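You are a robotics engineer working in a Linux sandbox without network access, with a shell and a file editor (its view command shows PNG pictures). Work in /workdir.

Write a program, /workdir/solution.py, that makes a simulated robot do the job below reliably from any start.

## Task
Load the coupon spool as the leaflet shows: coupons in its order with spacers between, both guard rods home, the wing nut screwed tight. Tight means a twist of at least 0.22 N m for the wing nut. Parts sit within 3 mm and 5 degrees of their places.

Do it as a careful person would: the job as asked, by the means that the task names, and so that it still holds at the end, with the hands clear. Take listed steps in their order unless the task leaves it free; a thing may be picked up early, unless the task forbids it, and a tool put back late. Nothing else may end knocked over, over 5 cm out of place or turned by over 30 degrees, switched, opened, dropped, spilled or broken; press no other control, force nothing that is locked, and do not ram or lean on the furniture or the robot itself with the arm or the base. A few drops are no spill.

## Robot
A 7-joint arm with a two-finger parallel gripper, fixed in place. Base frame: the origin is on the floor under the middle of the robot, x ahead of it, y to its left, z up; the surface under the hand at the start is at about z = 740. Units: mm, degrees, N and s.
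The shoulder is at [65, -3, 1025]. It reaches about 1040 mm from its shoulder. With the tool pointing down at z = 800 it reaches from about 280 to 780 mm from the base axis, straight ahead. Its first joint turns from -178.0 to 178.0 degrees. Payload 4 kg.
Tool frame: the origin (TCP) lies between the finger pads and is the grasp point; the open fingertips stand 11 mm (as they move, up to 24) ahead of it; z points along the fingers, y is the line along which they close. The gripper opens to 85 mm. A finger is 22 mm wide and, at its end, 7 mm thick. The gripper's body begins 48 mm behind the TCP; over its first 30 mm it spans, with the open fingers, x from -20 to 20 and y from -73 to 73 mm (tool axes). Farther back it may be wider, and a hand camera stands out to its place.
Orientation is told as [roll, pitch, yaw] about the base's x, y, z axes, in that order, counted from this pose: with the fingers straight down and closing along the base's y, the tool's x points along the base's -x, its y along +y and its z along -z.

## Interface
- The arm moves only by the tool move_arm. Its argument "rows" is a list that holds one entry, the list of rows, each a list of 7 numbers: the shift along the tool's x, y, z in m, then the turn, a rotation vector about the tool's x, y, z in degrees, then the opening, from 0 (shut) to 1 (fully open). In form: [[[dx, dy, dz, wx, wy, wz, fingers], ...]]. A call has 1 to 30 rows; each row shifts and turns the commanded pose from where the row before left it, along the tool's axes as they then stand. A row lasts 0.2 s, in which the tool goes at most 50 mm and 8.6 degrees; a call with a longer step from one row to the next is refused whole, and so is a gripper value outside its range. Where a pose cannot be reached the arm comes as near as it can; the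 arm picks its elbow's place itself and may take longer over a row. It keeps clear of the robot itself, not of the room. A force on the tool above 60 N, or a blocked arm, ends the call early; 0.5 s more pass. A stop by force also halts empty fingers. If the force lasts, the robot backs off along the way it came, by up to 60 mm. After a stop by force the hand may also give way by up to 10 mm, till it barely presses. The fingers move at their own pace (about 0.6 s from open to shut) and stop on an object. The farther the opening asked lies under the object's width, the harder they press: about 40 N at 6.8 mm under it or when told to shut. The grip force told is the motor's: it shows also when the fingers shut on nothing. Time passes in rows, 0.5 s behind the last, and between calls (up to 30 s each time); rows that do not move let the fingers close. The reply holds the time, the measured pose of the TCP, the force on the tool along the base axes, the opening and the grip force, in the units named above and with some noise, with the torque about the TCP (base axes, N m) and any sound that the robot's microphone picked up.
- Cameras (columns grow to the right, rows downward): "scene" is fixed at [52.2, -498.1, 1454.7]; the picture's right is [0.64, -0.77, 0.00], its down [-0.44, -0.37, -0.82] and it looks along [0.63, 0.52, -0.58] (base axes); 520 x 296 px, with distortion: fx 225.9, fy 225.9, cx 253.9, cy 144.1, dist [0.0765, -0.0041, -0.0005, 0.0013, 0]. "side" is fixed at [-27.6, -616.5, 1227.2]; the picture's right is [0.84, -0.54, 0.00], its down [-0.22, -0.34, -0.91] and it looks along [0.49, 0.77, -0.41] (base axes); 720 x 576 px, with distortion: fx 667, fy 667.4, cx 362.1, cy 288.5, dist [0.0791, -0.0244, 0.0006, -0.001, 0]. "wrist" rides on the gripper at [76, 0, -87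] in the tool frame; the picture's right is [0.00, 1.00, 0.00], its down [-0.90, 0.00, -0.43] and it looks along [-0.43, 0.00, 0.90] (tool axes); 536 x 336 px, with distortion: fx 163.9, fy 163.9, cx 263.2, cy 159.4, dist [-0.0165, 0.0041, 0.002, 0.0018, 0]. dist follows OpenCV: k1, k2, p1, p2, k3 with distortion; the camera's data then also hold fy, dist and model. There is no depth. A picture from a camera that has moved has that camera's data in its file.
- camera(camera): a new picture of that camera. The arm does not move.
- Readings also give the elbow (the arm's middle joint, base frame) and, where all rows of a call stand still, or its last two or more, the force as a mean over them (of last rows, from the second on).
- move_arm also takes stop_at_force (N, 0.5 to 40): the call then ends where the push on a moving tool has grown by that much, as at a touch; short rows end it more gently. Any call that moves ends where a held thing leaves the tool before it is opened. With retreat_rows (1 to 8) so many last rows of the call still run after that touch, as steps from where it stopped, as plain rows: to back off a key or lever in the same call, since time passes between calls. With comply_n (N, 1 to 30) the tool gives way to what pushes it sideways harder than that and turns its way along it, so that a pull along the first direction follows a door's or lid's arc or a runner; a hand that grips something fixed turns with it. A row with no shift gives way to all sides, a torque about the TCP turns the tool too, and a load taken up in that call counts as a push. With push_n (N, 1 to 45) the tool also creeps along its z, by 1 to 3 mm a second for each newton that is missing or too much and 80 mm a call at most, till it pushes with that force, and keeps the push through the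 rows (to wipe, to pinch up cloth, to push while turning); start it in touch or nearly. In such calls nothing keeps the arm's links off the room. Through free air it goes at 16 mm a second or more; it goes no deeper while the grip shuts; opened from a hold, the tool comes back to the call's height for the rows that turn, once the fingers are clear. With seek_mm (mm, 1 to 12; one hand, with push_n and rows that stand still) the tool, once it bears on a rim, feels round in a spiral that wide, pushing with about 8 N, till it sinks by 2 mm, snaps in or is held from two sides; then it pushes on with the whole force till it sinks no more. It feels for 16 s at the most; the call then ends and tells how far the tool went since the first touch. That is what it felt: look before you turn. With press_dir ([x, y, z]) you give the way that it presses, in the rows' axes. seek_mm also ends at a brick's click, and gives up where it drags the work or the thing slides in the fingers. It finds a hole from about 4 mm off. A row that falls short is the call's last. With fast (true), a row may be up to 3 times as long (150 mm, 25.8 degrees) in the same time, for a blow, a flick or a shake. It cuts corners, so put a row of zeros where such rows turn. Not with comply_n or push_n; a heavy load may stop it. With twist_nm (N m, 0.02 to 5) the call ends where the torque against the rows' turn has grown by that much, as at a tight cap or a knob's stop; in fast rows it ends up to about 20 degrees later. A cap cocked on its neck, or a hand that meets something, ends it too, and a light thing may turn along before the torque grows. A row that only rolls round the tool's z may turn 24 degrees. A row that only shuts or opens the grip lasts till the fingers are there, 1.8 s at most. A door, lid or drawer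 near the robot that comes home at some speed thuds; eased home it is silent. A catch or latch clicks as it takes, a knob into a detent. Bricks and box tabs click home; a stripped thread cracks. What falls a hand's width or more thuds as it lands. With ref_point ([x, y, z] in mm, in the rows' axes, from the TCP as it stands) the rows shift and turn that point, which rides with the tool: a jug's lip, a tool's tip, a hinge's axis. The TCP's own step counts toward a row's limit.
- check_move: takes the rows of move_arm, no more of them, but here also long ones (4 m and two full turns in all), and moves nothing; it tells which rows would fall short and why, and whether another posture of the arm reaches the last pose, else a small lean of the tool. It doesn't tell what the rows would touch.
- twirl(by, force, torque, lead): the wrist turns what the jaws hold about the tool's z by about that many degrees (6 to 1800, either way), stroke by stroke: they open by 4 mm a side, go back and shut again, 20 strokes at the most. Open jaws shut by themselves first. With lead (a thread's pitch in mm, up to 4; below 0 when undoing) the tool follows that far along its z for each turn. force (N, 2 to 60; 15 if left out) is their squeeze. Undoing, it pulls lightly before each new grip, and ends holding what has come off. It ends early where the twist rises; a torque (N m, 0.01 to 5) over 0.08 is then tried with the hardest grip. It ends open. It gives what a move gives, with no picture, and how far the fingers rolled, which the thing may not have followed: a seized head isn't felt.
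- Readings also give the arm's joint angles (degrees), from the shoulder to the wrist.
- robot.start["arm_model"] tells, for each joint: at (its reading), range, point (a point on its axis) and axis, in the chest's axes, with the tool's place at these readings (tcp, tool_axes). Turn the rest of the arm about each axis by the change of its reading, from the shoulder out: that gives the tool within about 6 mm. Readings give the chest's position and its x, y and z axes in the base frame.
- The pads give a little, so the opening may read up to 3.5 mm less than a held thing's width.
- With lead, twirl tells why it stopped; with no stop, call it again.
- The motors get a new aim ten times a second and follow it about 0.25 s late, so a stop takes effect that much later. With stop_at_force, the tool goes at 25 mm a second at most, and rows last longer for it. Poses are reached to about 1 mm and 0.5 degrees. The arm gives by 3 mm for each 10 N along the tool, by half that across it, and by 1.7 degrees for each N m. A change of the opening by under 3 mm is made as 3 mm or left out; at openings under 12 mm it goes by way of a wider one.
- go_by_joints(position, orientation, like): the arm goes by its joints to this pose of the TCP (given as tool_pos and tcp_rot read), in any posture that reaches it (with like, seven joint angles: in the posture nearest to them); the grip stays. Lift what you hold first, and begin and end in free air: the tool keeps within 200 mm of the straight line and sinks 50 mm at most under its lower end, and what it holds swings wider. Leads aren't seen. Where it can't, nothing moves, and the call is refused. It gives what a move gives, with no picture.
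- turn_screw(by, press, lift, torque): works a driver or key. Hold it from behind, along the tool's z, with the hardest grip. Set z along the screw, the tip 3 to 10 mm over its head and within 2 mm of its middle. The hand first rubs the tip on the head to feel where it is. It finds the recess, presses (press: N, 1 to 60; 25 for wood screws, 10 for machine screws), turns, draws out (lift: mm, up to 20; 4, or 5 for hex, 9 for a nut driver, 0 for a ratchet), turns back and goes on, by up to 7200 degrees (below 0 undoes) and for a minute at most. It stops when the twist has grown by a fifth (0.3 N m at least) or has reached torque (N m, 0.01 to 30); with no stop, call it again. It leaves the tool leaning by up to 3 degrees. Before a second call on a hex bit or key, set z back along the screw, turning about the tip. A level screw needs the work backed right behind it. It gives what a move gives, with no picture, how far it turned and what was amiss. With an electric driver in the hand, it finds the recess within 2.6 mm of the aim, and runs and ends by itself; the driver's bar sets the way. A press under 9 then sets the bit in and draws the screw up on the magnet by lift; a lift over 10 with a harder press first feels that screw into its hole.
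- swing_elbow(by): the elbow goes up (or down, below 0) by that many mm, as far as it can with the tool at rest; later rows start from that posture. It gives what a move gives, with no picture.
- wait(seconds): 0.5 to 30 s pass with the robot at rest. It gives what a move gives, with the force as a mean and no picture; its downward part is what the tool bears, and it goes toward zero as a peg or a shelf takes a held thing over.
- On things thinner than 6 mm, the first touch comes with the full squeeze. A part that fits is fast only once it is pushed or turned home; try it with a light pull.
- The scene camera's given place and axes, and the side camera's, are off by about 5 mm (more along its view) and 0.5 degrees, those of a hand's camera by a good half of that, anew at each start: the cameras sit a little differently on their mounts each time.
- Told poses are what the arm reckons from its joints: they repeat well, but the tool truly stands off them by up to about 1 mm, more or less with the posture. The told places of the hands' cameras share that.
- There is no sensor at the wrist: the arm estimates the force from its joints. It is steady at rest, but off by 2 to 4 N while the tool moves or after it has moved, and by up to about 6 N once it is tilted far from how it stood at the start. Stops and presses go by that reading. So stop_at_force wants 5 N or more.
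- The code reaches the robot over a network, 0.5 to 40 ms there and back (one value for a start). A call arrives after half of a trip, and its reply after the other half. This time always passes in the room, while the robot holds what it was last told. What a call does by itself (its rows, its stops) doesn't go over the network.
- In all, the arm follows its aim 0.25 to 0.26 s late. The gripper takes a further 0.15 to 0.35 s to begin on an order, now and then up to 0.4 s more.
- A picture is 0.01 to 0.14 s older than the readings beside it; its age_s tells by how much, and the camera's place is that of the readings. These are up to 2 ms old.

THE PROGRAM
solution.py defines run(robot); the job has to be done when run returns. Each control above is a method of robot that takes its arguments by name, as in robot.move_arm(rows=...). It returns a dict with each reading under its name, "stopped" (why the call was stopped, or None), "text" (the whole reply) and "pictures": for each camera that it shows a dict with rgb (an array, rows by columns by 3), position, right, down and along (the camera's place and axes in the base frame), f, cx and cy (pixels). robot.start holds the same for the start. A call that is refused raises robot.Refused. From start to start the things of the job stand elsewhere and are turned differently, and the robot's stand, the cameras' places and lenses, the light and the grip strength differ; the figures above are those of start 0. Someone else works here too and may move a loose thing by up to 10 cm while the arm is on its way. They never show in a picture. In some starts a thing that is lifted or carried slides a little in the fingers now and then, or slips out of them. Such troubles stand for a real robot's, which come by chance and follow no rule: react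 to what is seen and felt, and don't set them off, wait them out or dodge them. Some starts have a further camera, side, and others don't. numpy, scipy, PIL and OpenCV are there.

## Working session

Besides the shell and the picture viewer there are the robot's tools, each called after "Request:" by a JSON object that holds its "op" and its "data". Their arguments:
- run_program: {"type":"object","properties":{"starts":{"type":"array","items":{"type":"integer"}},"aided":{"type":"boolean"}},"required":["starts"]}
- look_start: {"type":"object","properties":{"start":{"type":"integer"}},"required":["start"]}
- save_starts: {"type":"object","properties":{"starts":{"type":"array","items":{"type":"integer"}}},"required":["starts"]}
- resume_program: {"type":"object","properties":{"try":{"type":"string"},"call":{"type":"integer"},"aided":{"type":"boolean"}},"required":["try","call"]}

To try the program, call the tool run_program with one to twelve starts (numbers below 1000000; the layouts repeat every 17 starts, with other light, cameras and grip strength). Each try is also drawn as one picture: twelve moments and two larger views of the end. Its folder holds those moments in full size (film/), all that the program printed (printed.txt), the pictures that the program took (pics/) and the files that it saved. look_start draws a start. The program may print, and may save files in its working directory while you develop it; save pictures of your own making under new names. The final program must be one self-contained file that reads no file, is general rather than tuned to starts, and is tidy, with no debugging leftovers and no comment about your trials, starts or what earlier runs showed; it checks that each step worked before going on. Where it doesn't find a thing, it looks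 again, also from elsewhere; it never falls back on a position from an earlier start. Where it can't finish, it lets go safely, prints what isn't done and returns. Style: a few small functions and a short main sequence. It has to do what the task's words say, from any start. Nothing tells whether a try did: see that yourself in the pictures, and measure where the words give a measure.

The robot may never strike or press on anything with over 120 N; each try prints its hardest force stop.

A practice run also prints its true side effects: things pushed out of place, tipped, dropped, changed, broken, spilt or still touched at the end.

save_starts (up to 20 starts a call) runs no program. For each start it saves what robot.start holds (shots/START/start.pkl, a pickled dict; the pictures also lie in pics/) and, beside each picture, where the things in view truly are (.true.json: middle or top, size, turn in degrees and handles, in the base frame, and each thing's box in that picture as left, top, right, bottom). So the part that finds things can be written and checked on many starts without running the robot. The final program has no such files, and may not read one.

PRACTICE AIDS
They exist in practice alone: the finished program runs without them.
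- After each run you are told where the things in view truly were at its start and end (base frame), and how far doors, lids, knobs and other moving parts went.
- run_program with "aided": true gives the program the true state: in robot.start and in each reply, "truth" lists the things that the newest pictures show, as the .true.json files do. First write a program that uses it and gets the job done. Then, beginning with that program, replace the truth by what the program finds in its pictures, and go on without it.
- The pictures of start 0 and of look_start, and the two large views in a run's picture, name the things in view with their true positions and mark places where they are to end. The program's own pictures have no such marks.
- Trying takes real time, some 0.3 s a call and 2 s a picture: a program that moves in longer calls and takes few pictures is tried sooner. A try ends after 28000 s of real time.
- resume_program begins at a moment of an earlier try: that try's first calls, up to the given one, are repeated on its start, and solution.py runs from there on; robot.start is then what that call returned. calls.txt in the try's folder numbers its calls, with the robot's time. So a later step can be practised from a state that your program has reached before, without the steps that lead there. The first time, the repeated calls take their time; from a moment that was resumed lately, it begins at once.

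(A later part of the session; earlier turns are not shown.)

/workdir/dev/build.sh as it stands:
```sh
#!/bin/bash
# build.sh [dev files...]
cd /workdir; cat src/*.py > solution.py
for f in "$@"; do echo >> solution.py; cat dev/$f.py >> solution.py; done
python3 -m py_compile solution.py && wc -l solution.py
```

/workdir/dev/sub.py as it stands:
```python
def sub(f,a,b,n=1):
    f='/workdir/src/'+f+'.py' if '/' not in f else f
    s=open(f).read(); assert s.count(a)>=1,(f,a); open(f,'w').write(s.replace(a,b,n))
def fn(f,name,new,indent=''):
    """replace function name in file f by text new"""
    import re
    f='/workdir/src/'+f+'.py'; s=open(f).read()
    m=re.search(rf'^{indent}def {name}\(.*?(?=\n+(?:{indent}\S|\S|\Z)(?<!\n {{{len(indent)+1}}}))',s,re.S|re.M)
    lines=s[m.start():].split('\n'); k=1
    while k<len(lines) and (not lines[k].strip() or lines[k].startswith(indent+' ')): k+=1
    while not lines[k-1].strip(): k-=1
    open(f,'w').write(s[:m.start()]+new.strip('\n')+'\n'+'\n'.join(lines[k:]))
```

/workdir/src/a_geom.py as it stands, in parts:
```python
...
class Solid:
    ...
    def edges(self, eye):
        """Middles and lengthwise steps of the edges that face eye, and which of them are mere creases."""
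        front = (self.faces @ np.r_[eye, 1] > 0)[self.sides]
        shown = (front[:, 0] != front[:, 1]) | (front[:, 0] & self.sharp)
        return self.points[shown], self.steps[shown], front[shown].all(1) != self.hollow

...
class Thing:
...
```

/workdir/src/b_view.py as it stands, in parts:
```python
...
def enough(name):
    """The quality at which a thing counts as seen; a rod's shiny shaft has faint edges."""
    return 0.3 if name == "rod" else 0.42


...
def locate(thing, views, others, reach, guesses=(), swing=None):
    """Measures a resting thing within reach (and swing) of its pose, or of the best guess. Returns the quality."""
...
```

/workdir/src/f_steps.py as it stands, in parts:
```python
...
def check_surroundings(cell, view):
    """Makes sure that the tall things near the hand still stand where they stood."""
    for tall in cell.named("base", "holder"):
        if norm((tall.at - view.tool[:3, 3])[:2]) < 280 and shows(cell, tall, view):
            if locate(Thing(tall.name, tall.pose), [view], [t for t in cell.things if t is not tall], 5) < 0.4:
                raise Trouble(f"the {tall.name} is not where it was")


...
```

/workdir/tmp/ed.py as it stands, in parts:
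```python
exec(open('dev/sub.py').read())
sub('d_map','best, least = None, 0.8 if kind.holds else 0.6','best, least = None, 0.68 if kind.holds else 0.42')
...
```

```bash
cd /workdir; python3 - <<'E'
exec(open('dev/sub.py').read())
sub('f_steps','''            if locate(Thing(tall.name, tall.pose), [view], [t for t in cell.things if t is not tall], 5) < 0.4:
                raise''','''            others = [t for t in cell.things if t is not tall]
            if locate(Thing(tall.name, tall.pose), [view], others, 5) < enough(tall.name):
                raise''')
sub('b_view','''    """The quality at which a thing counts as seen; a rod's shiny shaft has faint edges."""
    return 0.3 if name == "rod" else 0.42''','''    """The quality at which a thing counts as seen; a rod's shiny shaft and the grey holder have faint edges."""
    return 0.3 if name in ("rod", "holder") else 0.42''')
E
awk 'length>120' src/*.py; dev/build.sh hook_log; cat dev/sum.sh; cat dev/hook_drop.py dev/st.py dev/main_resume.py
```

```text
1483 solution.py
#!/bin/bash
for r in "$@"; do echo "== $r $(grep -c . $r/calls.txt) calls; lastT $(grep 'wait T' $r/log.txt | tail -1 | sed 's/.*T \[//; s/\].*//' | awk '{print $3}') adv $(grep -c '> turn_bar' $r/log.txt)"; grep -E 'PRINT|VERDICT|Traceback|Error|TEXT|MISSING' $r/log.txt | sed 's/found .* MISSING/MISSING/' | cut -c1-220; done
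# stages a drop near the spool in some carries (test of recovery only)
import random
DROP={'dist':0,'rng':None}
HAZARD=globals().get('HAZARD',{})
_fp=fit_part
def fit_part(cell,name,again):
    if DROP['rng'] is None: DROP['rng']=random.Random(str(cell.arm.robot.start['tool_pos'])+str(cell.mount)+str(globals().get('SEED',0)))
    if not again:
        R=DROP['rng']; DROP['dist']=R.uniform(*globals().get('SPAN',(15,140))) if R.random()<HAZARD.get(name,1 if name in('bar','rod','nut') else .3) else 0
    r=_fp(cell,name,again)
    log('DONE',name,'again' if again else ''); return r
_follow=Arm.follow
def follow(self,path,**o):
    cell=_CELL[0]
    if cell and cell.held and DROP['dist'] and len(path)>1 and self.opening<cell.grip.hold.width:
        near=[k for k,p in enumerate(path) if norm(((p@cell.held.pose)[:3,3]-cell.base.at)[:2])<DROP['dist'] and p[2,3]>BENCH+140]
        if near:
            k=near[0]; DROP['dist']=0; w=cell.grip.hold.width+8
            if k>28: _follow(self,path[:k-5],**o); path=path[k-5:]; k=5
            rows,passed=self.rows(path[:k+1])
            for r in rows[0][max(0,k-1):]: r[6]=w/85
            self.reading,self.aim=self.robot.move_arm(rows=rows,**o),passed[-1]
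            self.opening=w; self.reading=self.robot.wait(seconds=1)
            log('PRINT DROP',cell.held.name,'at',self.tool[:3,3].round(),'from base',(self.tool[:2,3]-cell.base.at[:2]).round()); cell.held=None
            raise Trouble('staged')
    return _follow(self,path,**o)
Arm.follow=follow
STATE='/workdir/runs/033_*/state_*.pkl'; AGAIN=0; TIGHTEN=0; SPAN=(15,300); SEED=1
def run(robot):
    robot=Counted(robot)
    try:
        import glob
        def same(f):
            r=pickle.load(open(f,'rb'))['reading']; return norm(np.subtract(r['tool_pos'],robot.start.get('tool_pos',r['tool_pos'])))+abs(r['time']-robot.start['time'])/100
        f=min(glob.glob(STATE),key=same); log('STATE',f,same(f))
        cell=load_state(robot,f)
        once=[globals().get('AGAIN',0)]
        def step(c,n,again):
            if once[0]: once[0]=0; raise Trouble('resumed')
            return fit_part(c,n,again)
        try:
            for name in STEPS[len(cell.fitted):]: persist(cell,step,name)
            if globals().get('TIGHTEN',1): persist(cell,tighten,'nut')
        except Trouble as t: print('Not done',t)
        withdraw(cell); verdict(robot)
    except Exception: log(traceback.format_exc()); raise
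    finally:
        for i in range(0,len(_TILES),40): cv2.imwrite(f'tiles{i//40}.jpg',np.clip(grid(_TILES[i:i+40],8),0,255).astype(np.uint8)[...,::-1])
        pickle.dump(_PICS,open('pics.pkl','wb'))
```

Request:
{"op": "run_program", "data": {"starts": [110,97,111,112,113,114,115,116,117,118], "aided": true}}

```text
start 110: the program ran to its end; ended at 987 s after 689 calls; force stops 0; side effects: none; picture: runs/038_start110/film.png
truly, at the start (base frame, mm): spool base middle [443.0, 397.0, 817.0], turned 164.0 degrees; copper disc coupon middle [248.0, 487.0, 764.0], turned 113.0 degrees; spool spacer middle [368.0, 177.0, 747.0], turned 134.0 degrees; scaled disc coupon middle [331.0, 615.0, 764.0], turned 113.0 degrees; spool spacer middle [419.0, 217.0, 747.0], turned 109.0 degrees; brass disc coupon middle [176.0, 550.0, 764.0], turned 113.0 degrees; spool spacer middle [545.0, 81.0, 747.0], turned 162.0 degrees; coated disc coupon middle [325.0, 519.0, 764.0], turned 113.0 degrees; spool spacer middle [428.0, 159.0, 747.0], turned 108.0 degrees; aluminium disc coupon middle [254.0, 582.0, 764.0], turned 113.0 degrees; spool spacer middle [499.0, 100.0, 747.0], turned 52.0 degrees; top bar middle [294.0, 265.0, 745.0], turned -61.0 degrees; guard rod middle [661.0, 310.0, 818.0], turned 145.0 degrees; guard rod middle [710.0, 276.0, 818.0], turned 145.0 degrees; wing nut middle [564.0, 320.0, 749.0], turned -24.0 degrees; coupon peg board middle [270.0, 543.0, 754.0], turned -67.0 degrees
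truly, at the end (base frame, mm): spool base middle [443.0, 397.0, 817.0], turned 161.0 degrees; copper disc coupon middle [443.0, 397.0, 773.0], turned 64.0 degrees; spool spacer middle [443.0, 397.0, 801.0], turned -171.0 degrees; scaled disc coupon middle [443.0, 396.0, 792.0], turned 106.0 degrees; spool spacer middle [443.0, 397.0, 783.0], turned 120.0 degrees; brass disc coupon middle [443.0, 397.0, 811.0], turned 72.0 degrees; spool spacer middle [443.0, 396.0, 858.0], turned -171.0 degrees; coated disc coupon middle [443.0, 397.0, 830.0], turned 98.0 degrees; spool spacer middle [443.0, 396.0, 820.0], turned 112.0 degrees; aluminium disc coupon middle [443.0, 397.0, 849.0], turned 74.0 degrees; spool spacer middle [444.0, 397.0, 839.0], turned 76.0 degrees; top bar middle [443.0, 397.0, 870.0], turned 161.0 degrees; guard rod middle [501.0, 377.0, 819.0], turned 158.0 degrees; guard rod middle [387.0, 417.0, 819.0], turned 160.0 degrees; wing nut middle [443.0, 397.0, 887.0], turned -93.0 degrees; leaflet middle [645.0, 615.0, 873.0], turned -47.0 degrees
Trouble with the nut: the nut is not where it was
The spool is loaded and its nut is tight.

start 97: the program ran to its end; ended at 934 s after 674 calls; force stops 0; side effects: none; picture: runs/038_start97/film.png
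truly, at the start (base frame, mm): spool base middle [501.0, 475.0, 817.0], turned 30.0 degrees; copper disc coupon middle [259.0, 564.0, 764.0], turned 120.0 degrees; spool spacer middle [522.0, 353.0, 747.0], turned -21.0 degrees; scaled disc coupon middle [324.0, 702.0, 764.0], turned 120.0 degrees; spool spacer middle [475.0, 201.0, 747.0], turned 157.0 degrees; brass disc coupon middle [179.0, 617.0, 764.0], turned 120.0 degrees; spool spacer middle [636.0, 204.0, 747.0], turned 149.0 degrees; coated disc coupon middle [331.0, 606.0, 764.0], turned 120.0 degrees; spool spacer middle [457.0, 248.0, 747.0], turned 156.0 degrees; aluminium disc coupon middle [252.0, 659.0, 764.0], turned 120.0 degrees; spool spacer middle [549.0, 234.0, 747.0], turned 154.0 degrees; top bar middle [339.0, 349.0, 745.0], turned 139.0 degrees; guard rod middle [643.0, 356.0, 818.0], turned 109.0 degrees; guard rod middle [662.0, 299.0, 818.0], turned 109.0 degrees; wing nut middle [540.0, 296.0, 752.0], turned 27.0 degrees
truly, at the end (base frame, mm): spool base middle [502.0, 474.0, 817.0], turned 27.0 degrees; copper disc coupon middle [502.0, 475.0, 773.0], turned 87.0 degrees; spool spacer middle [502.0, 475.0, 783.0], turned -19.0 degrees; scaled disc coupon middle [502.0, 475.0, 792.0], turned 86.0 degrees; spool spacer middle [502.0, 475.0, 839.0], turned 165.0 degrees; brass disc coupon middle [502.0, 475.0, 811.0], turned 85.0 degrees; spool spacer middle [501.0, 474.0, 858.0], turned 159.0 degrees; coated disc coupon middle [502.0, 475.0, 830.0], turned 99.0 degrees; spool spacer middle [502.0, 475.0, 801.0], turned 127.0 degrees; aluminium disc coupon middle [502.0, 475.0, 849.0], turned 89.0 degrees; spool spacer middle [502.0, 475.0, 820.0], turned 159.0 degrees; top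 bar middle [502.0, 474.0, 870.0], turned -154.0 degrees; guard rod middle [556.0, 501.0, 819.0], turned 118.0 degrees; guard rod middle [448.0, 448.0, 819.0], turned 112.0 degrees; wing nut middle [502.0, 474.0, 887.0], turned -95.0 degrees; leaflet middle [571.0, 723.0, 873.0], turned -46.0 degrees
Trouble with the bar: the part slipped out of the fingers
The spool is loaded and its nut is tight.

start 111: the program ran to its end; ended at 940 s after 663 calls; force stops 0; side effects: none; picture: runs/038_start111/film.png
truly, at the start (base frame, mm): spool base middle [539.0, 416.0, 817.0], turned -127.0 degrees; copper disc coupon middle [278.0, 452.0, 764.0], turned 127.0 degrees; spool spacer middle [447.0, 219.0, 747.0], turned 144.0 degrees; scaled disc coupon middle [326.0, 596.0, 764.0], turned 127.0 degrees; spool spacer middle [427.0, 165.0, 747.0], turned 148.0 degrees; brass disc coupon middle [192.0, 495.0, 764.0], turned 127.0 degrees; spool spacer middle [629.0, 67.0, 747.0], turned 147.0 degrees; coated disc coupon middle [345.0, 503.0, 764.0], turned 127.0 degrees; spool spacer middle [593.0, 212.0, 747.0], turned 80.0 degrees; aluminium disc coupon middle [259.0, 546.0, 764.0], turned 127.0 degrees; spool spacer middle [522.0, 83.0, 747.0], turned -3.0 degrees; top bar middle [350.0, 285.0, 745.0], turned 111.0 degrees; guard rod middle [699.0, 245.0, 818.0], turned 128.0 degrees; guard rod middle [735.0, 198.0, 818.0], turned 128.0 degrees; wing nut middle [658.0, 373.0, 749.0], turned 174.0 degrees; coupon peg board middle [285.0, 511.0, 754.0], turned -53.0 degrees
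truly, at the end (base frame, mm): spool base middle [539.0, 416.0, 817.0], turned -127.0 degrees; copper disc coupon middle [539.0, 416.0, 773.0], turned 98.0 degrees; spool spacer middle [539.0, 416.0, 801.0], turned -170.0 degrees; scaled disc coupon middle [539.0, 416.0, 792.0], turned 99.0 degrees; spool spacer middle [539.0, 415.0, 820.0], turned -176.0 degrees; brass disc coupon middle [539.0, 415.0, 811.0], turned 91.0 degrees; spool spacer middle [539.0, 415.0, 858.0], turned -177.0 degrees; coated disc coupon middle [539.0, 415.0, 830.0], turned 100.0 degrees; spool spacer middle [539.0, 415.0, 783.0], turned 61.0 degrees; aluminium disc coupon middle [539.0, 415.0, 849.0], turned 87.0 degrees; spool spacer middle [539.0, 415.0, 839.0], turned 16.0 degrees; top bar middle [539.0, 416.0, 870.0], turned 52.0 degrees; guard rod middle [502.0, 368.0, 819.0], turned 141.0 degrees; guard rod middle [576.0, 463.0, 819.0], turned 142.0 degrees; wing nut middle [539.0, 416.0, 887.0], turned -92.0 degrees; leaflet middle [819.0, 503.0, 873.0], turned -48.0 degrees
Trouble with the spacer: the spacer is not where it was
The spool is loaded and its nut is tight.

start 112: the program ran to its end; ended at 920 s after 659 calls; force stops 0; side effects: none; picture: runs/038_start112/film.png
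truly, at the start (base frame, mm): spool base middle [417.0, 342.0, 817.0], turned 28.0 degrees; copper disc coupon middle [195.0, 380.0, 764.0], turned 132.0 degrees; spool spacer middle [381.0, 118.0, 747.0], turned 124.0 degrees; scaled disc coupon middle [231.0, 528.0, 764.0], turned 132.0 degrees; spool spacer middle [451.0, 116.0, 747.0], turned 145.0 degrees; brass disc coupon middle [106.0, 415.0, 764.0], turned 132.0 degrees; spool spacer middle [418.0, 74.0, 747.0], turned 136.0 degrees; coated disc coupon middle [257.0, 436.0, 764.0], turned 132.0 degrees; spool spacer middle [497.0, 219.0, 747.0], turned -62.0 degrees; aluminium disc coupon middle [169.0, 472.0, 764.0], turned 132.0 degrees; spool spacer middle [516.0, 177.0, 747.0], turned -128.0 degrees; top bar middle [302.0, 205.0, 745.0], turned 81.0 degrees; guard rod middle [643.0, 221.0, 818.0], turned 98.0 degrees; guard rod middle [651.0, 161.0, 818.0], turned 98.0 degrees; wing nut middle [479.0, 274.0, 752.0], turned 37.0 degrees; rod holder middle [646.0, 192.0, 760.0], turned -82.0 degrees
truly, at the end (base frame, mm): spool base middle [417.0, 342.0, 817.0], turned 28.0 degrees; copper disc coupon middle [417.0, 343.0, 773.0], turned 108.0 degrees; spool spacer middle [417.0, 342.0, 820.0], turned 158.0 degrees; scaled disc coupon middle [417.0, 343.0, 792.0], turned 102.0 degrees; spool spacer middle [418.0, 343.0, 839.0], turned 169.0 degrees; brass disc coupon middle [417.0, 343.0, 811.0], turned 82.0 degrees; spool spacer middle [417.0, 342.0, 858.0], turned 160.0 degrees; coated disc coupon middle [417.0, 342.0, 830.0], turned 112.0 degrees; spool spacer middle [417.0, 343.0, 783.0], turned 178.0 degrees; aluminium disc coupon middle [417.0, 342.0, 849.0], turned 96.0 degrees; spool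 spacer middle [417.0, 342.0, 802.0], turned -107.0 degrees; top bar middle [417.0, 342.0, 870.0], turned 26.0 degrees; guard rod middle [471.0, 369.0, 820.0], turned 120.0 degrees; guard rod middle [363.0, 315.0, 820.0], turned 119.0 degrees; wing nut middle [417.0, 342.0, 887.0], turned 31.0 degrees; leaflet middle [480.0, 605.0, 873.0], turned -38.0 degrees
Trouble with the spacer: the spacer is not where it was
The spool is loaded and its nut is tight.

start 113: the program ran to its end; ended at 819 s after 603 calls; force stops 0; side effects: none; picture: runs/038_start113/film.png
truly, at the start (base frame, mm): spool base middle [384.0, 365.0, 817.0], turned -76.0 degrees; copper disc coupon middle [210.0, 425.0, 764.0], turned 136.0 degrees; spool spacer middle [354.0, 140.0, 747.0], turned 142.0 degrees; scaled disc coupon middle [236.0, 575.0, 764.0], turned 136.0 degrees; spool spacer middle [385.0, 112.0, 747.0], turned 134.0 degrees; brass disc coupon middle [119.0, 454.0, 764.0], turned 136.0 degrees; spool spacer middle [493.0, 92.0, 747.0], turned -62.0 degrees; coated disc coupon middle [269.0, 485.0, 764.0], turned 136.0 degrees; spool spacer middle [403.0, 195.0, 747.0], turned 142.0 degrees; aluminium disc coupon middle [177.0, 514.0, 764.0], turned 136.0 degrees; spool spacer middle [443.0, 118.0, 747.0], turned 140.0 degrees; top bar middle [290.0, 286.0, 745.0], turned 134.0 degrees; guard rod middle [547.0, 173.0, 818.0], turned 141.0 degrees; guard rod middle [594.0, 136.0, 818.0], turned 141.0 degrees; wing nut middle [485.0, 290.0, 752.0], turned 62.0 degrees; rod holder middle [569.0, 154.0, 760.0], turned -39.0 degrees
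truly, at the end (base frame, mm): spool base middle [385.0, 365.0, 817.0], turned -81.0 degrees; copper disc coupon middle [384.0, 365.0, 773.0], turned 97.0 degrees; spool spacer middle [385.0, 364.0, 801.0], turned -174.0 degrees; scaled disc coupon middle [385.0, 366.0, 792.0], turned 94.0 degrees; spool spacer middle [385.0, 365.0, 820.0], turned 156.0 degrees; brass disc coupon middle [384.0, 365.0, 811.0], turned 96.0 degrees; spool spacer middle [385.0, 365.0, 858.0], turned -25.0 degrees; coated disc coupon middle [385.0, 365.0, 830.0], turned 112.0 degrees; spool spacer middle [385.0, 365.0, 783.0], turned 157.0 degrees; aluminium disc coupon middle [385.0, 365.0, 849.0], turned 95.0 degrees; spool spacer middle [385.0, 365.0, 839.0], turned 177.0 degrees; top bar middle [384.0, 365.0, 870.0], turned 98.0 degrees; guard rod middle [393.0, 306.0, 819.0], turned 163.0 degrees; guard rod middle [376.0, 424.0, 819.0], turned 171.0 degrees; wing nut middle [385.0, 365.0, 887.0], turned 1.0 degrees; leaflet middle [522.0, 581.0, 873.0], turned -32.0 degrees
The spool is loaded and its nut is tight.

start 114: the program ran to its end; ended at 919 s after 662 calls; force stops 0; side effects: none; picture: runs/038_start114/film.png
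truly, at the start (base frame, mm): spool base middle [501.0, 475.0, 817.0], turned 30.0 degrees; copper disc coupon middle [259.0, 564.0, 764.0], turned 120.0 degrees; spool spacer middle [522.0, 353.0, 747.0], turned -21.0 degrees; scaled disc coupon middle [324.0, 702.0, 764.0], turned 120.0 degrees; spool spacer middle [475.0, 201.0, 747.0], turned 157.0 degrees; brass disc coupon middle [179.0, 617.0, 764.0], turned 120.0 degrees; spool spacer middle [636.0, 204.0, 747.0], turned 149.0 degrees; coated disc coupon middle [331.0, 606.0, 764.0], turned 120.0 degrees; spool spacer middle [457.0, 248.0, 747.0], turned 156.0 degrees; aluminium disc coupon middle [252.0, 659.0, 764.0], turned 120.0 degrees; spool spacer middle [549.0, 234.0, 747.0], turned 154.0 degrees; top bar middle [339.0, 349.0, 745.0], turned 139.0 degrees; guard rod middle [643.0, 356.0, 818.0], turned 109.0 degrees; guard rod middle [662.0, 299.0, 818.0], turned 109.0 degrees; wing nut middle [540.0, 296.0, 752.0], turned 27.0 degrees
truly, at the end (base frame, mm): spool base middle [503.0, 473.0, 817.0], turned 26.0 degrees; copper disc coupon middle [503.0, 473.0, 773.0], turned 89.0 degrees; spool spacer middle [504.0, 473.0, 783.0], turned -18.0 degrees; scaled disc coupon middle [503.0, 473.0, 792.0], turned 85.0 degrees; spool spacer middle [503.0, 473.0, 839.0], turned 163.0 degrees; brass disc coupon middle [504.0, 473.0, 811.0], turned 84.0 degrees; spool spacer middle [502.0, 473.0, 858.0], turned 157.0 degrees; coated disc coupon middle [504.0, 473.0, 830.0], turned 98.0 degrees; spool spacer middle [503.0, 473.0, 802.0], turned 123.0 degrees; aluminium disc coupon middle [503.0, 473.0, 849.0], turned 83.0 degrees; spool spacer middle [503.0, 473.0, 820.0], turned 159.0 degrees; top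 bar middle [503.0, 473.0, 870.0], turned 24.0 degrees; guard rod middle [558.0, 498.0, 819.0], turned 115.0 degrees; guard rod middle [449.0, 448.0, 819.0], turned 134.0 degrees; wing nut middle [503.0, 473.0, 887.0], turned -167.0 degrees; leaflet middle [571.0, 723.0, 873.0], turned -46.0 degrees
Trouble with the nut: the holder is not where it was
The spool is loaded and its nut is tight.

start 115: the program ran to its end; ended at 880 s after 632 calls; force stops 0; side effects: none; picture: runs/038_start115/film.png
truly, at the start (base frame, mm): spool base middle [523.0, -38.0, 817.0], turned 126.0 degrees; copper disc coupon middle [402.0, 147.0, 764.0], turned 108.0 degrees; spool spacer middle [443.0, -162.0, 747.0], turned -92.0 degrees; scaled disc coupon middle [497.0, 267.0, 764.0], turned 108.0 degrees; spool spacer middle [255.0, -169.0, 747.0], turned 92.0 degrees; brass disc coupon middle [336.0, 216.0, 764.0], turned 108.0 degrees; spool spacer middle [281.0, -222.0, 747.0], turned 57.0 degrees; coated disc coupon middle [482.0, 172.0, 764.0], turned 108.0 degrees; spool spacer middle [370.0, -164.0, 747.0], turned 128.0 degrees; aluminium disc coupon middle [416.0, 241.0, 764.0], turned 108.0 degrees; spool spacer middle [448.0, -217.0, 747.0], turned 165.0 degrees; top bar middle [318.0, -53.0, 745.0], turned 73.0 degrees; guard rod middle [611.0, -290.0, 818.0], turned 53.0 degrees; guard rod middle [574.0, -338.0, 818.0], turned 53.0 degrees; wing nut middle [539.0, -222.0, 752.0], turned 5.0 degrees; coupon peg board middle [429.0, 200.0, 754.0], turned -72.0 degrees
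truly, at the end (base frame, mm): spool base middle [523.0, -38.0, 817.0], turned 121.0 degrees; copper disc coupon middle [522.0, -38.0, 773.0], turned 65.0 degrees; spool spacer middle [523.0, -37.0, 783.0], turned -72.0 degrees; scaled disc coupon middle [523.0, -37.0, 792.0], turned 64.0 degrees; spool spacer middle [523.0, -38.0, 839.0], turned 121.0 degrees; brass disc coupon middle [522.0, -38.0, 811.0], turned 44.0 degrees; spool spacer middle [523.0, -38.0, 858.0], turned 86.0 degrees; coated disc coupon middle [522.0, -38.0, 830.0], turned 75.0 degrees; spool spacer middle [522.0, -38.0, 820.0], turned 137.0 degrees; aluminium disc coupon middle [523.0, -38.0, 849.0], turned 69.0 degrees; spool spacer middle [523.0, -38.0, 801.0], turned 175.0 degrees; top bar middle [523.0, -38.0, 870.0], turned 120.0 degrees; guard rod middle [553.0, -89.0, 819.0], turned 60.0 degrees; guard rod middle [492.0, 14.0, 819.0], turned 87.0 degrees; wing nut middle [523.0, -38.0, 887.0], turned -150.0 degrees; leaflet middle [802.0, 38.0, 873.0], turned -87.0 degrees
The spool is loaded and its nut is tight.

start 116: the program ran to its end; ended at 945 s after 668 calls; force stops 0; side effects: none; picture: runs/038_start116/film.png
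truly, at the start (base frame, mm): spool base middle [420.0, 415.0, 817.0], turned 119.0 degrees; copper disc coupon middle [259.0, 515.0, 764.0], turned 143.0 degrees; spool spacer middle [379.0, 243.0, 747.0], turned 103.0 degrees; scaled disc coupon middle [267.0, 668.0, 764.0], turned 143.0 degrees; spool spacer middle [378.0, 175.0, 747.0], turned -54.0 degrees; brass disc coupon middle [165.0, 534.0, 764.0], turned 143.0 degrees; spool spacer middle [602.0, 103.0, 747.0], turned 126.0 degrees; coated disc coupon middle [310.0, 582.0, 764.0], turned 143.0 degrees; spool spacer middle [419.0, 191.0, 747.0], turned -133.0 degrees; aluminium disc coupon middle [216.0, 601.0, 764.0], turned 143.0 degrees; spool spacer middle [623.0, 175.0, 747.0], turned 150.0 degrees; top bar middle [154.0, 378.0, 745.0], turned 141.0 degrees; guard rod middle [684.0, 319.0, 818.0], turned 115.0 degrees; guard rod middle [710.0, 264.0, 818.0], turned 115.0 degrees; wing nut middle [560.0, 230.0, 749.0], turned -173.0 degrees; coupon peg board middle [250.0, 575.0, 754.0], turned -37.0 degrees
truly, at the end (base frame, mm): spool base middle [419.0, 414.0, 817.0], turned 116.0 degrees; copper disc coupon middle [419.0, 414.0, 773.0], turned 100.0 degrees; spool spacer middle [420.0, 413.0, 783.0], turned 99.0 degrees; scaled disc coupon middle [419.0, 414.0, 792.0], turned 99.0 degrees; spool spacer middle [419.0, 414.0, 820.0], turned -61.0 degrees; brass disc coupon middle [419.0, 414.0, 811.0], turned 98.0 degrees; spool spacer middle [419.0, 414.0, 858.0], turned 151.0 degrees; coated disc coupon middle [419.0, 414.0, 830.0], turned 128.0 degrees; spool spacer middle [419.0, 414.0, 801.0], turned -107.0 degrees; aluminium disc coupon middle [419.0, 414.0, 849.0], turned 103.0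 degrees; spool spacer middle [419.0, 414.0, 839.0], turned 174.0 degrees; top bar middle [419.0, 414.0, 870.0], turned 115.0 degrees; guard rod middle [445.0, 360.0, 819.0], turned 130.0 degrees; guard rod middle [393.0, 468.0, 819.0], turned 146.0 degrees; wing nut middle [419.0, 414.0, 887.0], turned 85.0 degrees; leaflet middle [694.0, 527.0, 873.0], turned -46.0 degrees
Trouble with the spacer: the spacer is not where it was
The spool is loaded and its nut is tight.

start 117: the program ran to its end; ended at 862 s after 631 calls; force stops 0; side effects: none; picture: runs/038_start117/film.png
truly, at the start (base frame, mm): spool base middle [471.0, 432.0, 817.0], turned 23.0 degrees; copper disc coupon middle [247.0, 532.0, 764.0], turned 114.0 degrees; spool spacer middle [394.0, 155.0, 747.0], turned 103.0 degrees; scaled disc coupon middle [327.0, 662.0, 764.0], turned 114.0 degrees; spool spacer middle [488.0, 122.0, 747.0], turned 141.0 degrees; brass disc coupon middle [174.0, 593.0, 764.0], turned 114.0 degrees; spool spacer middle [566.0, 210.0, 747.0], turned 89.0 degrees; coated disc coupon middle [324.0, 566.0, 764.0], turned 114.0 degrees; spool spacer middle [465.0, 212.0, 747.0], turned 153.0 degrees; aluminium disc coupon middle [250.0, 627.0, 764.0], turned 114.0 degrees; spool spacer middle [580.0, 132.0, 747.0], turned 159.0 degrees; top bar middle [328.0, 295.0, 745.0], turned -87.0 degrees; guard rod middle [702.0, 280.0, 818.0], turned 96.0 degrees; guard rod middle [708.0, 221.0, 818.0], turned 96.0 degrees; wing nut middle [496.0, 270.0, 749.0], turned -137.0 degrees
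truly, at the end (base frame, mm): spool base middle [470.0, 431.0, 817.0], turned 21.0 degrees; copper disc coupon middle [470.0, 431.0, 773.0], turned 97.0 degrees; spool spacer middle [471.0, 431.0, 820.0], turned 122.0 degrees; scaled disc coupon middle [471.0, 431.0, 792.0], turned 102.0 degrees; spool spacer middle [470.0, 431.0, 839.0], turned 174.0 degrees; brass disc coupon middle [470.0, 431.0, 811.0], turned 85.0 degrees; spool spacer middle [471.0, 431.0, 802.0], turned 124.0 degrees; coated disc coupon middle [470.0, 431.0, 830.0], turned 106.0 degrees; spool spacer middle [470.0, 431.0, 783.0], turned 166.0 degrees; aluminium disc coupon middle [470.0, 431.0, 849.0], turned 85.0 degrees; spool spacer middle [470.0, 431.0, 858.0], turned -168.0 degrees; top bar middle [471.0, 431.0, 870.0], turned -160.0 degrees; guard rod middle [526.0, 452.0, 819.0], turned 107.0 degrees; guard rod middle [414.0, 411.0, 819.0], turned 123.0 degrees; wing nut middle [470.0, 431.0, 887.0], turned 78.0 degrees; leaflet middle [637.0, 619.0, 873.0], turned -48.0 degrees
The spool is loaded and its nut is tight.

start 118: the program ran to its end; ended at 1221 s after 572 calls; force stops 0; side effects: cs guard1 is still touched; picture: runs/038_start118/film.png
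truly, at the start (base frame, mm): spool base middle [447.0, 522.0, 817.0], turned -70.0 degrees; copper disc coupon middle [229.0, 570.0, 764.0], turned 139.0 degrees; spool spacer middle [427.0, 308.0, 747.0], turned 164.0 degrees; scaled disc coupon middle [246.0, 721.0, 764.0], turned 139.0 degrees; spool spacer middle [418.0, 186.0, 747.0], turned 146.0 degrees; brass disc coupon middle [136.0, 594.0, 764.0], turned 139.0 degrees; spool spacer middle [589.0, 134.0, 747.0], turned 143.0 degrees; coated disc coupon middle [283.0, 633.0, 764.0], turned 139.0 degrees; spool spacer middle [328.0, 249.0, 747.0], turned 138.0 degrees; aluminium disc coupon middle [191.0, 658.0, 764.0], turned 139.0 degrees; spool spacer middle [481.0, 336.0, 747.0], turned 128.0 degrees; top bar middle [341.0, 397.0, 745.0], turned -156.0 degrees; guard rod middle [597.0, 306.0, 818.0], turned 164.0 degrees; guard rod middle [654.0, 289.0, 818.0], turned 164.0 degrees; wing nut middle [578.0, 419.0, 752.0], turned 36.0 degrees; coupon peg board middle [223.0, 630.0, 754.0], turned -41.0 degrees
truly, at the end (base frame, mm): spool base middle [447.0, 522.0, 817.0], turned -70.0 degrees; copper disc coupon middle [447.0, 523.0, 773.0], turned 109.0 degrees; spool spacer middle [447.0, 522.0, 802.0], turned 170.0 degrees; scaled disc coupon middle [448.0, 523.0, 792.0], turned 113.0 degrees; spool spacer middle [447.0, 523.0, 840.0], turned 168.0 degrees; brass disc coupon middle [447.0, 523.0, 811.0], turned 107.0 degrees; spool spacer middle [447.0, 523.0, 859.0], turned 176.0 degrees; coated disc coupon middle [447.0, 523.0, 830.0], turned 111.0 degrees; spool spacer middle [447.0, 522.0, 821.0], turned 139.0 degrees; aluminium disc coupon middle [447.0, 522.0, 849.0], turned 114.0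 degrees; spool spacer middle [448.0, 522.0, 783.0], turned 142.0 degrees; top bar middle [447.0, 523.0, 871.0], turned -70.0 degrees; guard rod middle [468.0, 466.0, 819.0], turned -145.0 degrees; guard rod middle [655.0, 291.0, 853.0], turned 164.0 degrees; wing nut middle [578.0, 419.0, 752.0], turned 36.0 degrees; rod holder middle [624.0, 297.0, 760.0], turned -16.0 degrees
Trouble with the rod: the part slipped out of the fingers
Trouble with the rod: the rod is not where it was
Trouble with the rod: the rod is not seen in its place
Trouble with the rod: there is no way to grip the rod
Trouble with the rod: it is unclear how the rod lies
Trouble with the rod: there is no way to grip the rod
Trouble with the rod: the arm fell short of its aim
Trouble with the rod: the arm fell short of its aim
Not done: rod, rod, nut, tightening; the rod could not be done.
The hand could not withdraw: the arm fell short of its aim
```

```bash
cd /workdir; head -4 runs/038_start97/log.txt | cut -c1-200; grep -n "slipped" runs/038_start118/log.txt | head -1; awk '/> fit_part rod/{f=1} f' runs/038_start118/log.txt | grep -v "mv \(swing\|[0-9]*  \[.* 10[56][0-9]\.[0-9]\] \[\)" | grep -v "q base\|q bar\|q holder" | sed 's/ F \[/ F[/; s/ T [-0-9.]* w/ w/; s/ j \[[^]]*\] t [0-9.]*//' | cut -c1-210 | head -150
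```

```text
[0] > survey 0
[1]     mv 15  [34.3, 406.9, 1078.5] [-0.1, 0.8, -4.1] F [2.3, 0.7, 1.5] T 0.03 w 85.1 0.0 j [88, 14, -7, 85, 1, 82, 82] t 1.6 STOP stopped in row 3: the arm was blocked (arm near the robot's body); t
[2]     mv 20  [236.1, 251.4, 1059.9] [0.2, 20.0, -124.9] F [0.5, 2.4, 0.8] T -0.22 w 85.1 0.0 j [63, -14, 6, 119, 3, 55, -3] t 6.2 
[4]     mv 10  [356.1, 79.9, 1059.3] [0.1, 20.1, -164.8] F [1.2, 1.6, -0.2] T -0.09 w 85.1 0.0 j [45, -16, 21, 120, 10, 56, -12] t 8.7 
418:[248] PRINT Trouble with the rod: the part slipped out of the fingers
[239] > fit_part rod False
[239] > pick rod
[239] > plan_grip rod
[239] < plan_grip (16, array([0., 0., 9.]), 315, 0, 16, 0)
[240]     mv 11  [598.7, 306.9, 944.6] [-0.1, 0.0, -151.5] F[1.4, -0.2, 0.4] w 56.0 0.0 
[241]   q rod 0.96 at [597.83 307.36 874.  ] tilt 0.0 yaw -16.8 err [ 0.83  1.36 -1.  ] true tilt 1 yaw 164.0 
[242]     mv 2  [597.8, 307.4, 932.1] [-0.1, 0.0, -152.0] F[0.4, -2.3, 0.6] w 32.0 0.0 
[243]   q rod 0.95 at [597.92 307.43 874.  ] tilt 0.0 yaw -17.2 err [ 0.92  1.43 -1.  ] true tilt 1 yaw 164.0 
[244]     mv 2  [598.1, 307.3, 927.9] [-0.1, 0.0, -152.0] F[-0.4, 0.4, 2.3] w 32.0 0.0 
[245]     mv 7 {'stop_at_force': 7} [597.8, 307.3, 900.1] [-0.1, 0.0, -152.0] F[1.5, -1.4, 2.3] w 32.0 0.1 
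[246]     mv 1  [597.8, 307.3, 900.2] [-0.1, 0.1, -152.0] F[1.5, -1.4, 2.4] w 15.6 31.5 
[247]     mv 7  [598.0, 307.6, 945.3] [-0.1, 0.1, -152.0] F[0.5, 0.3, -0.6] w 15.6 31.8 
[247] > line_up (0, 0)
[248]     mv 12  [489.7, 436.3, 1081.3] [0.0, -0.6, -129.8] F[1.2, -0.2, 0.0] w 7.2 0.1 STOP stopped in row 10: the held thing left the tool; the commanded pose is now the measured one
[248]   TEXT ['heard: thud']
[248] PRINT Trouble with the rod: the part slipped out of the fingers
[249]     mv 1  [489.5, 436.3, 1081.4] [-0.1, -0.6, -129.8] F[0.0, 0.4, -0.6] w 30.0 0.1 
[249] > survey 1
[270] found base[448, 523, 740] board[224, 631, 740] holder[625, 298, 740] leaflet[594, 579, 740] 
[271]     mv 15  [447.6, 522.3, 939.4] [0.1, 0.1, -23.7] F[-0.5, -1.7, -0.8] w 85.2 0.1 
[274]     mv 18  [447.6, 522.9, 939.9] [0.0, 0.0, -133.5] F[-0.3, -0.9, 0.2] w 85.2 0.0 
[276]     mv 18  [447.5, 522.9, 939.8] [0.1, 0.0, 116.5] F[0.8, -1.3, 0.2] w 85.2 0.1 
[277] found nut[578, 419, 740] rod[655, 290, 874] rod[546, 560, 748]L 
[277] > fit_part rod True
[277] > confirm rod 0.42
[278]     mv 19  [469.0, 466.8, 940.1] [0.1, -0.2, -131.2] F[-1.3, -0.4, 0.4] w 85.2 0.0 
[279]   q rod 0.36 at [463.08 462.26 875.5 ] tilt 3.0 yaw -68.5 err [-81.11 -38.74  72.58] true tilt 88 yaw -179.0 
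[280]     mv 16  [461.5, 464.0, 939.6] [0.2, 0.0, -40.8] F[0.3, 0.7, 2.2] w 85.2 0.1 
[282]   q rod 0.57 at [464.65 464.74 875.5 ] tilt 3.4 yaw -69.9 err [-79.11 -36.4   72.6 ] true tilt 88 yaw -179.0 
[282] < confirm False
[282] > straighten_rod
[283]   q rod 0.32 at [459.31 469.56 887.48] tilt 3.4 yaw -69.8 err [-84.45 -31.58  84.58] true tilt 88 yaw -179.0 
[283] < straighten_rod False
[283] > turn_bar 0
[284]     mv 9  [461.0, 464.2, 920.4] [0.0, 0.1, -76.2] F[1.2, -2.3, -0.1] w 54.5 0.0 
[285]     mv 7 {'stop_at_force': 7} [461.4, 464.3, 889.9] [0.0, 0.1, -76.2] F[0.0, -1.3, 2.4] w 54.5 0.1 
[286]     mv 12  [477.7, 470.2, 890.4] [0.0, 0.1, -69.9] F[-0.8, -1.2, 0.6] w 54.5 0.1 
[287]     mv 4  [467.4, 467.2, 891.1] [0.1, 0.1, -69.9] F[1.1, -2.3, 0.6] w 54.5 0.0 
[287] > pick rod
[287] > plan_grip rod
[287] < plan_grip (7.5, array([  -0.,   -0., -120.]), 0, 0, 16, 0)
[288]     mv 27  [547.7, 440.0, 946.2] [-0.1, -0.2, 116.0] F[-0.6, -0.9, 1.4] w 47.2 0.0 
[290]   q rod 0.63 at [545.37 558.39 747.74] tilt 88.4 yaw -179.5 err [-1.12 -0.58  0.1 ] true tilt 88 yaw -179.0 
[290]   q rod 0.63 at [545.4  558.41 747.74] tilt 88.4 yaw -179.5 err [-1.1  -0.57  0.1 ] true tilt 88 yaw -179.0 
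[291]     mv 6  [546.0, 438.8, 797.2] [0.1, -0.2, 115.6] F[-0.1, -1.0, 1.1] w 23.2 0.1 
[292]   q rod 0.55 at [548.49 560.22 747.74] tilt 88.4 yaw -179.4 err [2.07 1.25 0.1 ] true tilt 88 yaw -179.0 
[292]   q rod 0.55 at [548.46 560.2  747.74] tilt 88.4 yaw -179.4 err [2.07 1.23 0.1 ] true tilt 88 yaw -179.0 
[293]     mv 2  [549.6, 439.8, 793.1] [0.1, -0.2, 115.6] F[0.4, -0.1, 1.7] w 23.2 0.1 
[294]     mv 7 {'stop_at_force': 7} [549.7, 440.0, 765.4] [0.1, -0.2, 115.6] F[0.0, 0.9, 1.0] w 23.2 0.0 
[295]     mv 1  [549.8, 440.0, 765.6] [0.1, -0.1, 115.6] F[-1.3, 0.1, 1.0] w 7.6 43.0 
[296]     mv 7  [549.6, 439.8, 810.5] [0.1, -0.1, 115.6] F[0.6, 1.0, -0.1] w 7.6 42.8 
[296] > rearrange
[297]     mv 17  [439.6, 239.9, 812.8] [0.1, -0.1, 164.8] F[0.8, 0.2, -1.0] w 7.6 43.0 
[298]     mv 11 {'stop_at_force': 7} [440.2, 239.6, 768.2] [0.1, -0.1, 164.8] F[0.5, -0.4, 1.2] w 7.6 42.5 
[298] > let_go
[299]     mv 1  [440.3, 239.6, 768.4] [0.1, -0.1, 164.8] F[0.6, -0.6, 2.3] w 19.6 0.1 
[300]     mv 4  [440.4, 239.8, 798.2] [0.1, -0.1, 164.8] F[-0.1, -1.4, -0.2] w 19.6 0.1 
[300] < rearrange Thing(name='rod', pose=array([[ -0.64,   0.02,  -0.77, 347.9 ],
       [ -0.77,  -0.02,   0.64, 317.26],
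       [ -0.  ,   1.  ,   0.03, 749.87],
       [  0.  ,   0.  ,   0.  ,   1.  ]]))
[300] > pick rod
[300] > plan_grip rod
[300] < plan_grip (16, array([0., 0., 9.]), 0, 56, 16, 0)
[301]     mv 27  [333.9, 329.2, 945.2] [-0.2, 55.8, 139.9] F[-1.6, 0.7, 1.5] w 56.8 0.0 
[303]   q rod 0.21 at [334.88 306.18 747.74] tilt 88.4 yaw -124.4 err [ 4.89 17.    0.1 ] true tilt 88 yaw -106.0 
[303]   q rod 0.03 at [332.3  318.45 747.74] tilt 88.4 yaw -171.6 err [-36.34   5.09   0.1 ] true tilt 88 yaw -106.0 
[303]   q rod 0.28 at [331.87 291.56 749.78] tilt 84.8 yaw -117.0 err [ 5.55  8.99 -1.39] true tilt 88 yaw -106.0 
[303] PRINT Trouble with the rod: the rod is not where it was
[303] > survey 2
[325] found base[448, 523, 740] board[224, 631, 740] holder[625, 297, 740] leaflet[593, 579, 740] 
[326]     mv 15  [447.6, 523.6, 940.3] [-0.2, 0.0, -30.6] F[0.0, -1.5, 0.1] w 85.2 0.0 
[329]     mv 18  [447.5, 523.3, 940.3] [-0.2, 0.0, -140.4] F[2.2, 0.6, 0.2] w 85.2 0.0 
[331]     mv 18  [447.1, 523.4, 940.3] [-0.2, 0.1, 109.6] F[1.5, -0.6, 0.8] w 85.2 0.0 
[333] found nut[578, 419, 740] rod[656, 290, 874] rod[322, 272, 748]L 
[333] > fit_part rod True
[333] > confirm rod 0.42
[334]     mv 19  [467.7, 467.2, 940.1] [0.2, 0.2, -131.3] F[-0.9, -0.3, 0.4] w 85.2 0.1 
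[335]   q rod 0.41 at [468.36 463.91 875.5 ] tilt 0.2 yaw -70.2 err [ 91.19 206.81  72.5 ] true tilt 88 yaw -106.0 
[336]     mv 16  [468.0, 466.8, 939.8] [0.1, -0.1, -41.1] F[0.2, -1.1, 0.3] w 85.2 0.1 
[338]   q rod 0.54 at [470.88 467.46 875.5 ] tilt 0.3 yaw -69.6 err [ 94.07 210.27  72.5 ] true tilt 88 yaw -106.0 
[338] < confirm False
[338] > straighten_rod
[339]   q rod 0.25 at [465.86 472.58 887.5 ] tilt 0.3 yaw -69.0 err [ 89.05 215.4   84.5 ] true tilt 88 yaw -106.0 
[339] < straighten_rod False
[339] > pick rod
[339] > plan_grip rod
[339] < plan_grip (16, array([0., 0., 9.]), 0, 0, 16, 0)
[340]     mv 24  [313.2, 275.4, 944.6] [-0.3, 0.0, 162.9] F[-0.6, -0.7, -0.9] w 56.4 0.1 
[341]   q rod 0.78 at [322.55 274.63 747.74] tilt 88.4 yaw -105.4 err [0.5  2.55 0.1 ] true tilt 88 yaw -106.0 
[342]     mv 6  [313.8, 277.0, 797.6] [0.3, 0.0, 164.7] F[-0.3, -1.2, 2.2] w 32.5 0.0 
[343]   q rod 0.44 at [323.26 275.11 747.74] tilt 88.4 yaw -106.1 err [0.99 2.29 0.1 ] true tilt 88 yaw -106.0 
[343]   q rod 0.42 at [323.9  275.1  747.74] tilt 88.4 yaw -106.2 err [1.61 2.19 0.1 ] true tilt 88 yaw -106.0 
[344]     mv 2  [314.7, 277.3, 794.0] [0.3, 0.0, 164.2] F[-1.5, -2.3, 0.5] w 32.5 0.0 
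[345]     mv 7 {'stop_at_force': 7} [314.4, 277.5, 765.4] [0.3, 0.0, 164.2] F[0.2, -1.0, 1.0] w 32.5 0.1 
[346]     mv 1  [314.5, 277.5, 765.5] [0.2, 0.0, 163.7] F[0.3, -1.0, 0.3] w 15.6 32.0 
[347]     mv 7  [314.3, 277.9, 810.5] [0.2, -0.1, 163.7] F[0.5, 0.1, 0.9] w 15.6 31.9 
[347] > rearrange
[348]     mv 28  [439.5, 239.8, 812.0] [0.1, -0.1, -60.2] F[2.1, -0.1, 0.7] w 15.2 31.7 
[349]     mv 10 {'stop_at_force': 7} [440.1, 239.8, 767.5] [0.0, -0.1, -60.2] F[0.3, -0.8, 0.1] w 15.2 31.3 
[349] > let_go
[350]     mv 1  [440.1, 239.8, 767.6] [0.0, -0.1, -60.2] F[0.3, -0.9, 0.6] w 28.4 0.0 
[351]     mv 4  [439.8, 240.3, 797.6] [0.1, -0.1, -60.2] F[0.3, -0.7, 0.0] w 28.4 0.0 
[351] < rearrange Thing(name='rod', pose=array([[  0.86,  -0.01,   0.5 , 435.26],
       [  0.5 ,   0.03,  -0.86, 247.74],
       [ -0.  ,   1.  ,   0.03, 749.87],
       [  0.  ,   0.  ,   0.  ,   1.  ]]))
[351] > pick rod
[351] > plan_grip rod
[351] < plan_grip (16, array([0., 0., 9.]), 0, 56, 16, 0)
[352]     mv 24  [444.5, 231.5, 945.1] [-0.1, 56.1, -59.7] F[1.7, -1.9, 0.0] w 56.4 0.1 
[354]   q rod 0.72 at [434.34 246.11 747.74] tilt 88.4 yaw 29.6 err [-1.84 -1.37  0.1 ] true tilt 88 yaw 29.0 
[355]     mv 6  [444.2, 229.6, 795.3] [-0.1, 56.0, -60.2] F[1.4, -1.2, -0.2] w 32.5 0.0 
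[356]   q rod 0.48 at [435.43 246.72 747.74] tilt 88.4 yaw 29.8 err [-0.92 -0.86  0.1 ] true tilt 88 yaw 29.0 
[356]   q rod 0.51 at [435.56 247.01 747.74] tilt 88.4 yaw 30.2 err [-1.11 -0.75  0.1 ] true tilt 88 yaw 29.0 
[357]     mv 2  [444.9, 230.1, 792.1] [-0.1, 56.0, -60.3] F[0.4, -0.1, 0.5] w 32.5 0.0 
[358]     mv 7 {'stop_at_force': 7} [444.4, 230.3, 764.2] [-0.2, 56.0, -60.3] F[1.9, -0.9, 1.1] w 32.5 0.2 
[359]     mv 1  [444.3, 230.4, 764.3] [-0.1, 56.0, -60.3] F[1.3, 0.4, 0.9] w 15.2 30.9 
[360]     mv 7  [444.5, 230.4, 808.8] [-0.2, 55.9, -60.3] F[1.2, -0.1, 0.1] w 15.2 31.1 
[360] > line_up (0, 0)
[362]     mv 12  [451.6, 486.6, 1074.9] [0.1, -32.2, 139.9] F[0.8, -2.0, 0.5] w 15.2 30.7 
[363]   q rod 0.89 at [ 439.93  496.4  1056.28] tilt 1.4 yaw -129.8 err [-0.33  0.09  0.3 ] true tilt 0 yaw -145.0 HELD
[363]   q rod 0.89 at [ 439.93  496.4  1056.28] tilt 1.4 yaw -129.8 err [-0.33  0.09  0.3 ] true tilt 0 yaw -145.0 HELD
[364]     mv 3  [478.3, 457.3, 1046.9] [0.0, -30.6, 140.0] F[-0.6, -0.2, 1.0] w 15.2 30.4 
[365]     mv 3  [478.3, 457.8, 1032.7] [0.0, -30.6, 140.0] F[1.7, -0.6, -0.2] w 15.2 31.2 
[367]     mv 2  [478.4, 457.8, 1029.7] [0.0, -30.6, 140.0] F[1.4, -0.7, 0.3] w 15.2 30.6 
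[367] < line_up 300
[367] > lower 300
[368]     mv 27 {'stop_at_force': 8} [478.8, 457.1, 904.6] [0.0, -30.6, 140.0] F[1.2, -2.2, 2.3] w 15.2 30.6 
[368] < lower True
[368] > let_go
[369]     mv 1  [478.4, 457.6, 904.8] [-0.2, -30.9, 140.1] F[-0.1, -1.1, 2.6] w 28.4 0.0 
[370]     mv 4  [477.8, 457.8, 935.0] [-0.2, -30.8, 140.1] F[1.5, -1.5, 0.3] w 28.4 0.1 
[370] > confirm rod
[371]     mv 22  [467.0, 466.9, 940.2] [0.0, 0.2, -130.9] F[1.3, 1.1, -0.6] w 85.2 0.0 
[372]   q rod 0.94 at [467.67 465.9  875.5 ] tilt 2.0 yaw -76.2 err [-1.35 -1.84 -0.47] true tilt 0 yaw -145.0 
[373]     mv 16  [469.0, 470.2, 939.8] [0.1, 0.1, -41.0] F[1.9, -0.3, -0.1] w 85.2 0.0 
[374]   q rod 0.96 at [468.5  466.19 875.5 ] tilt 1.5 yaw -71.3 err [ 1.8  -0.43 -0.48] true tilt 0 yaw -145.0 
[374] < confirm False
[374] PRINT Trouble with the rod: the rod is not seen in its place
[374] > survey 3
[394] found base[448, 523, 740] board[224, 631, 740] holder[625, 298, 740] leaflet[594, 579, 740] 
[395]     mv 15  [447.8, 522.5, 940.1] [0.3, 0.1, -21.7] F[0.9, -2.4, -0.2] w 85.2 0.1 
[398]     mv 18  [448.0, 522.9, 940.6] [-0.2, 0.0, -131.5] F[-0.8, -1.2, 0.3] w 85.2 0.0 
[400]     mv 18  [447.8, 522.8, 940.4] [0.0, 0.0, 118.6] F[0.7, 0.8, -0.8] w 85.2 0.0 
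[401] found nut[578, 419, 740] rod[655, 290, 874] rod[474, 465, 764]L 
[401] > fit_part rod True
[401] > confirm rod 0.42
[402]     mv 18  [465.4, 468.1, 940.0] [0.0, 0.0, -130.9] F[-1.1, 0.2, 2.0] w 85.2 0.1 
[403]   q rod 0.95 at [467.46 466.   875.5 ] tilt 2.0 yaw -73.6 err [-1.48 -1.77 -0.47] true tilt 0 yaw -145.0 
```

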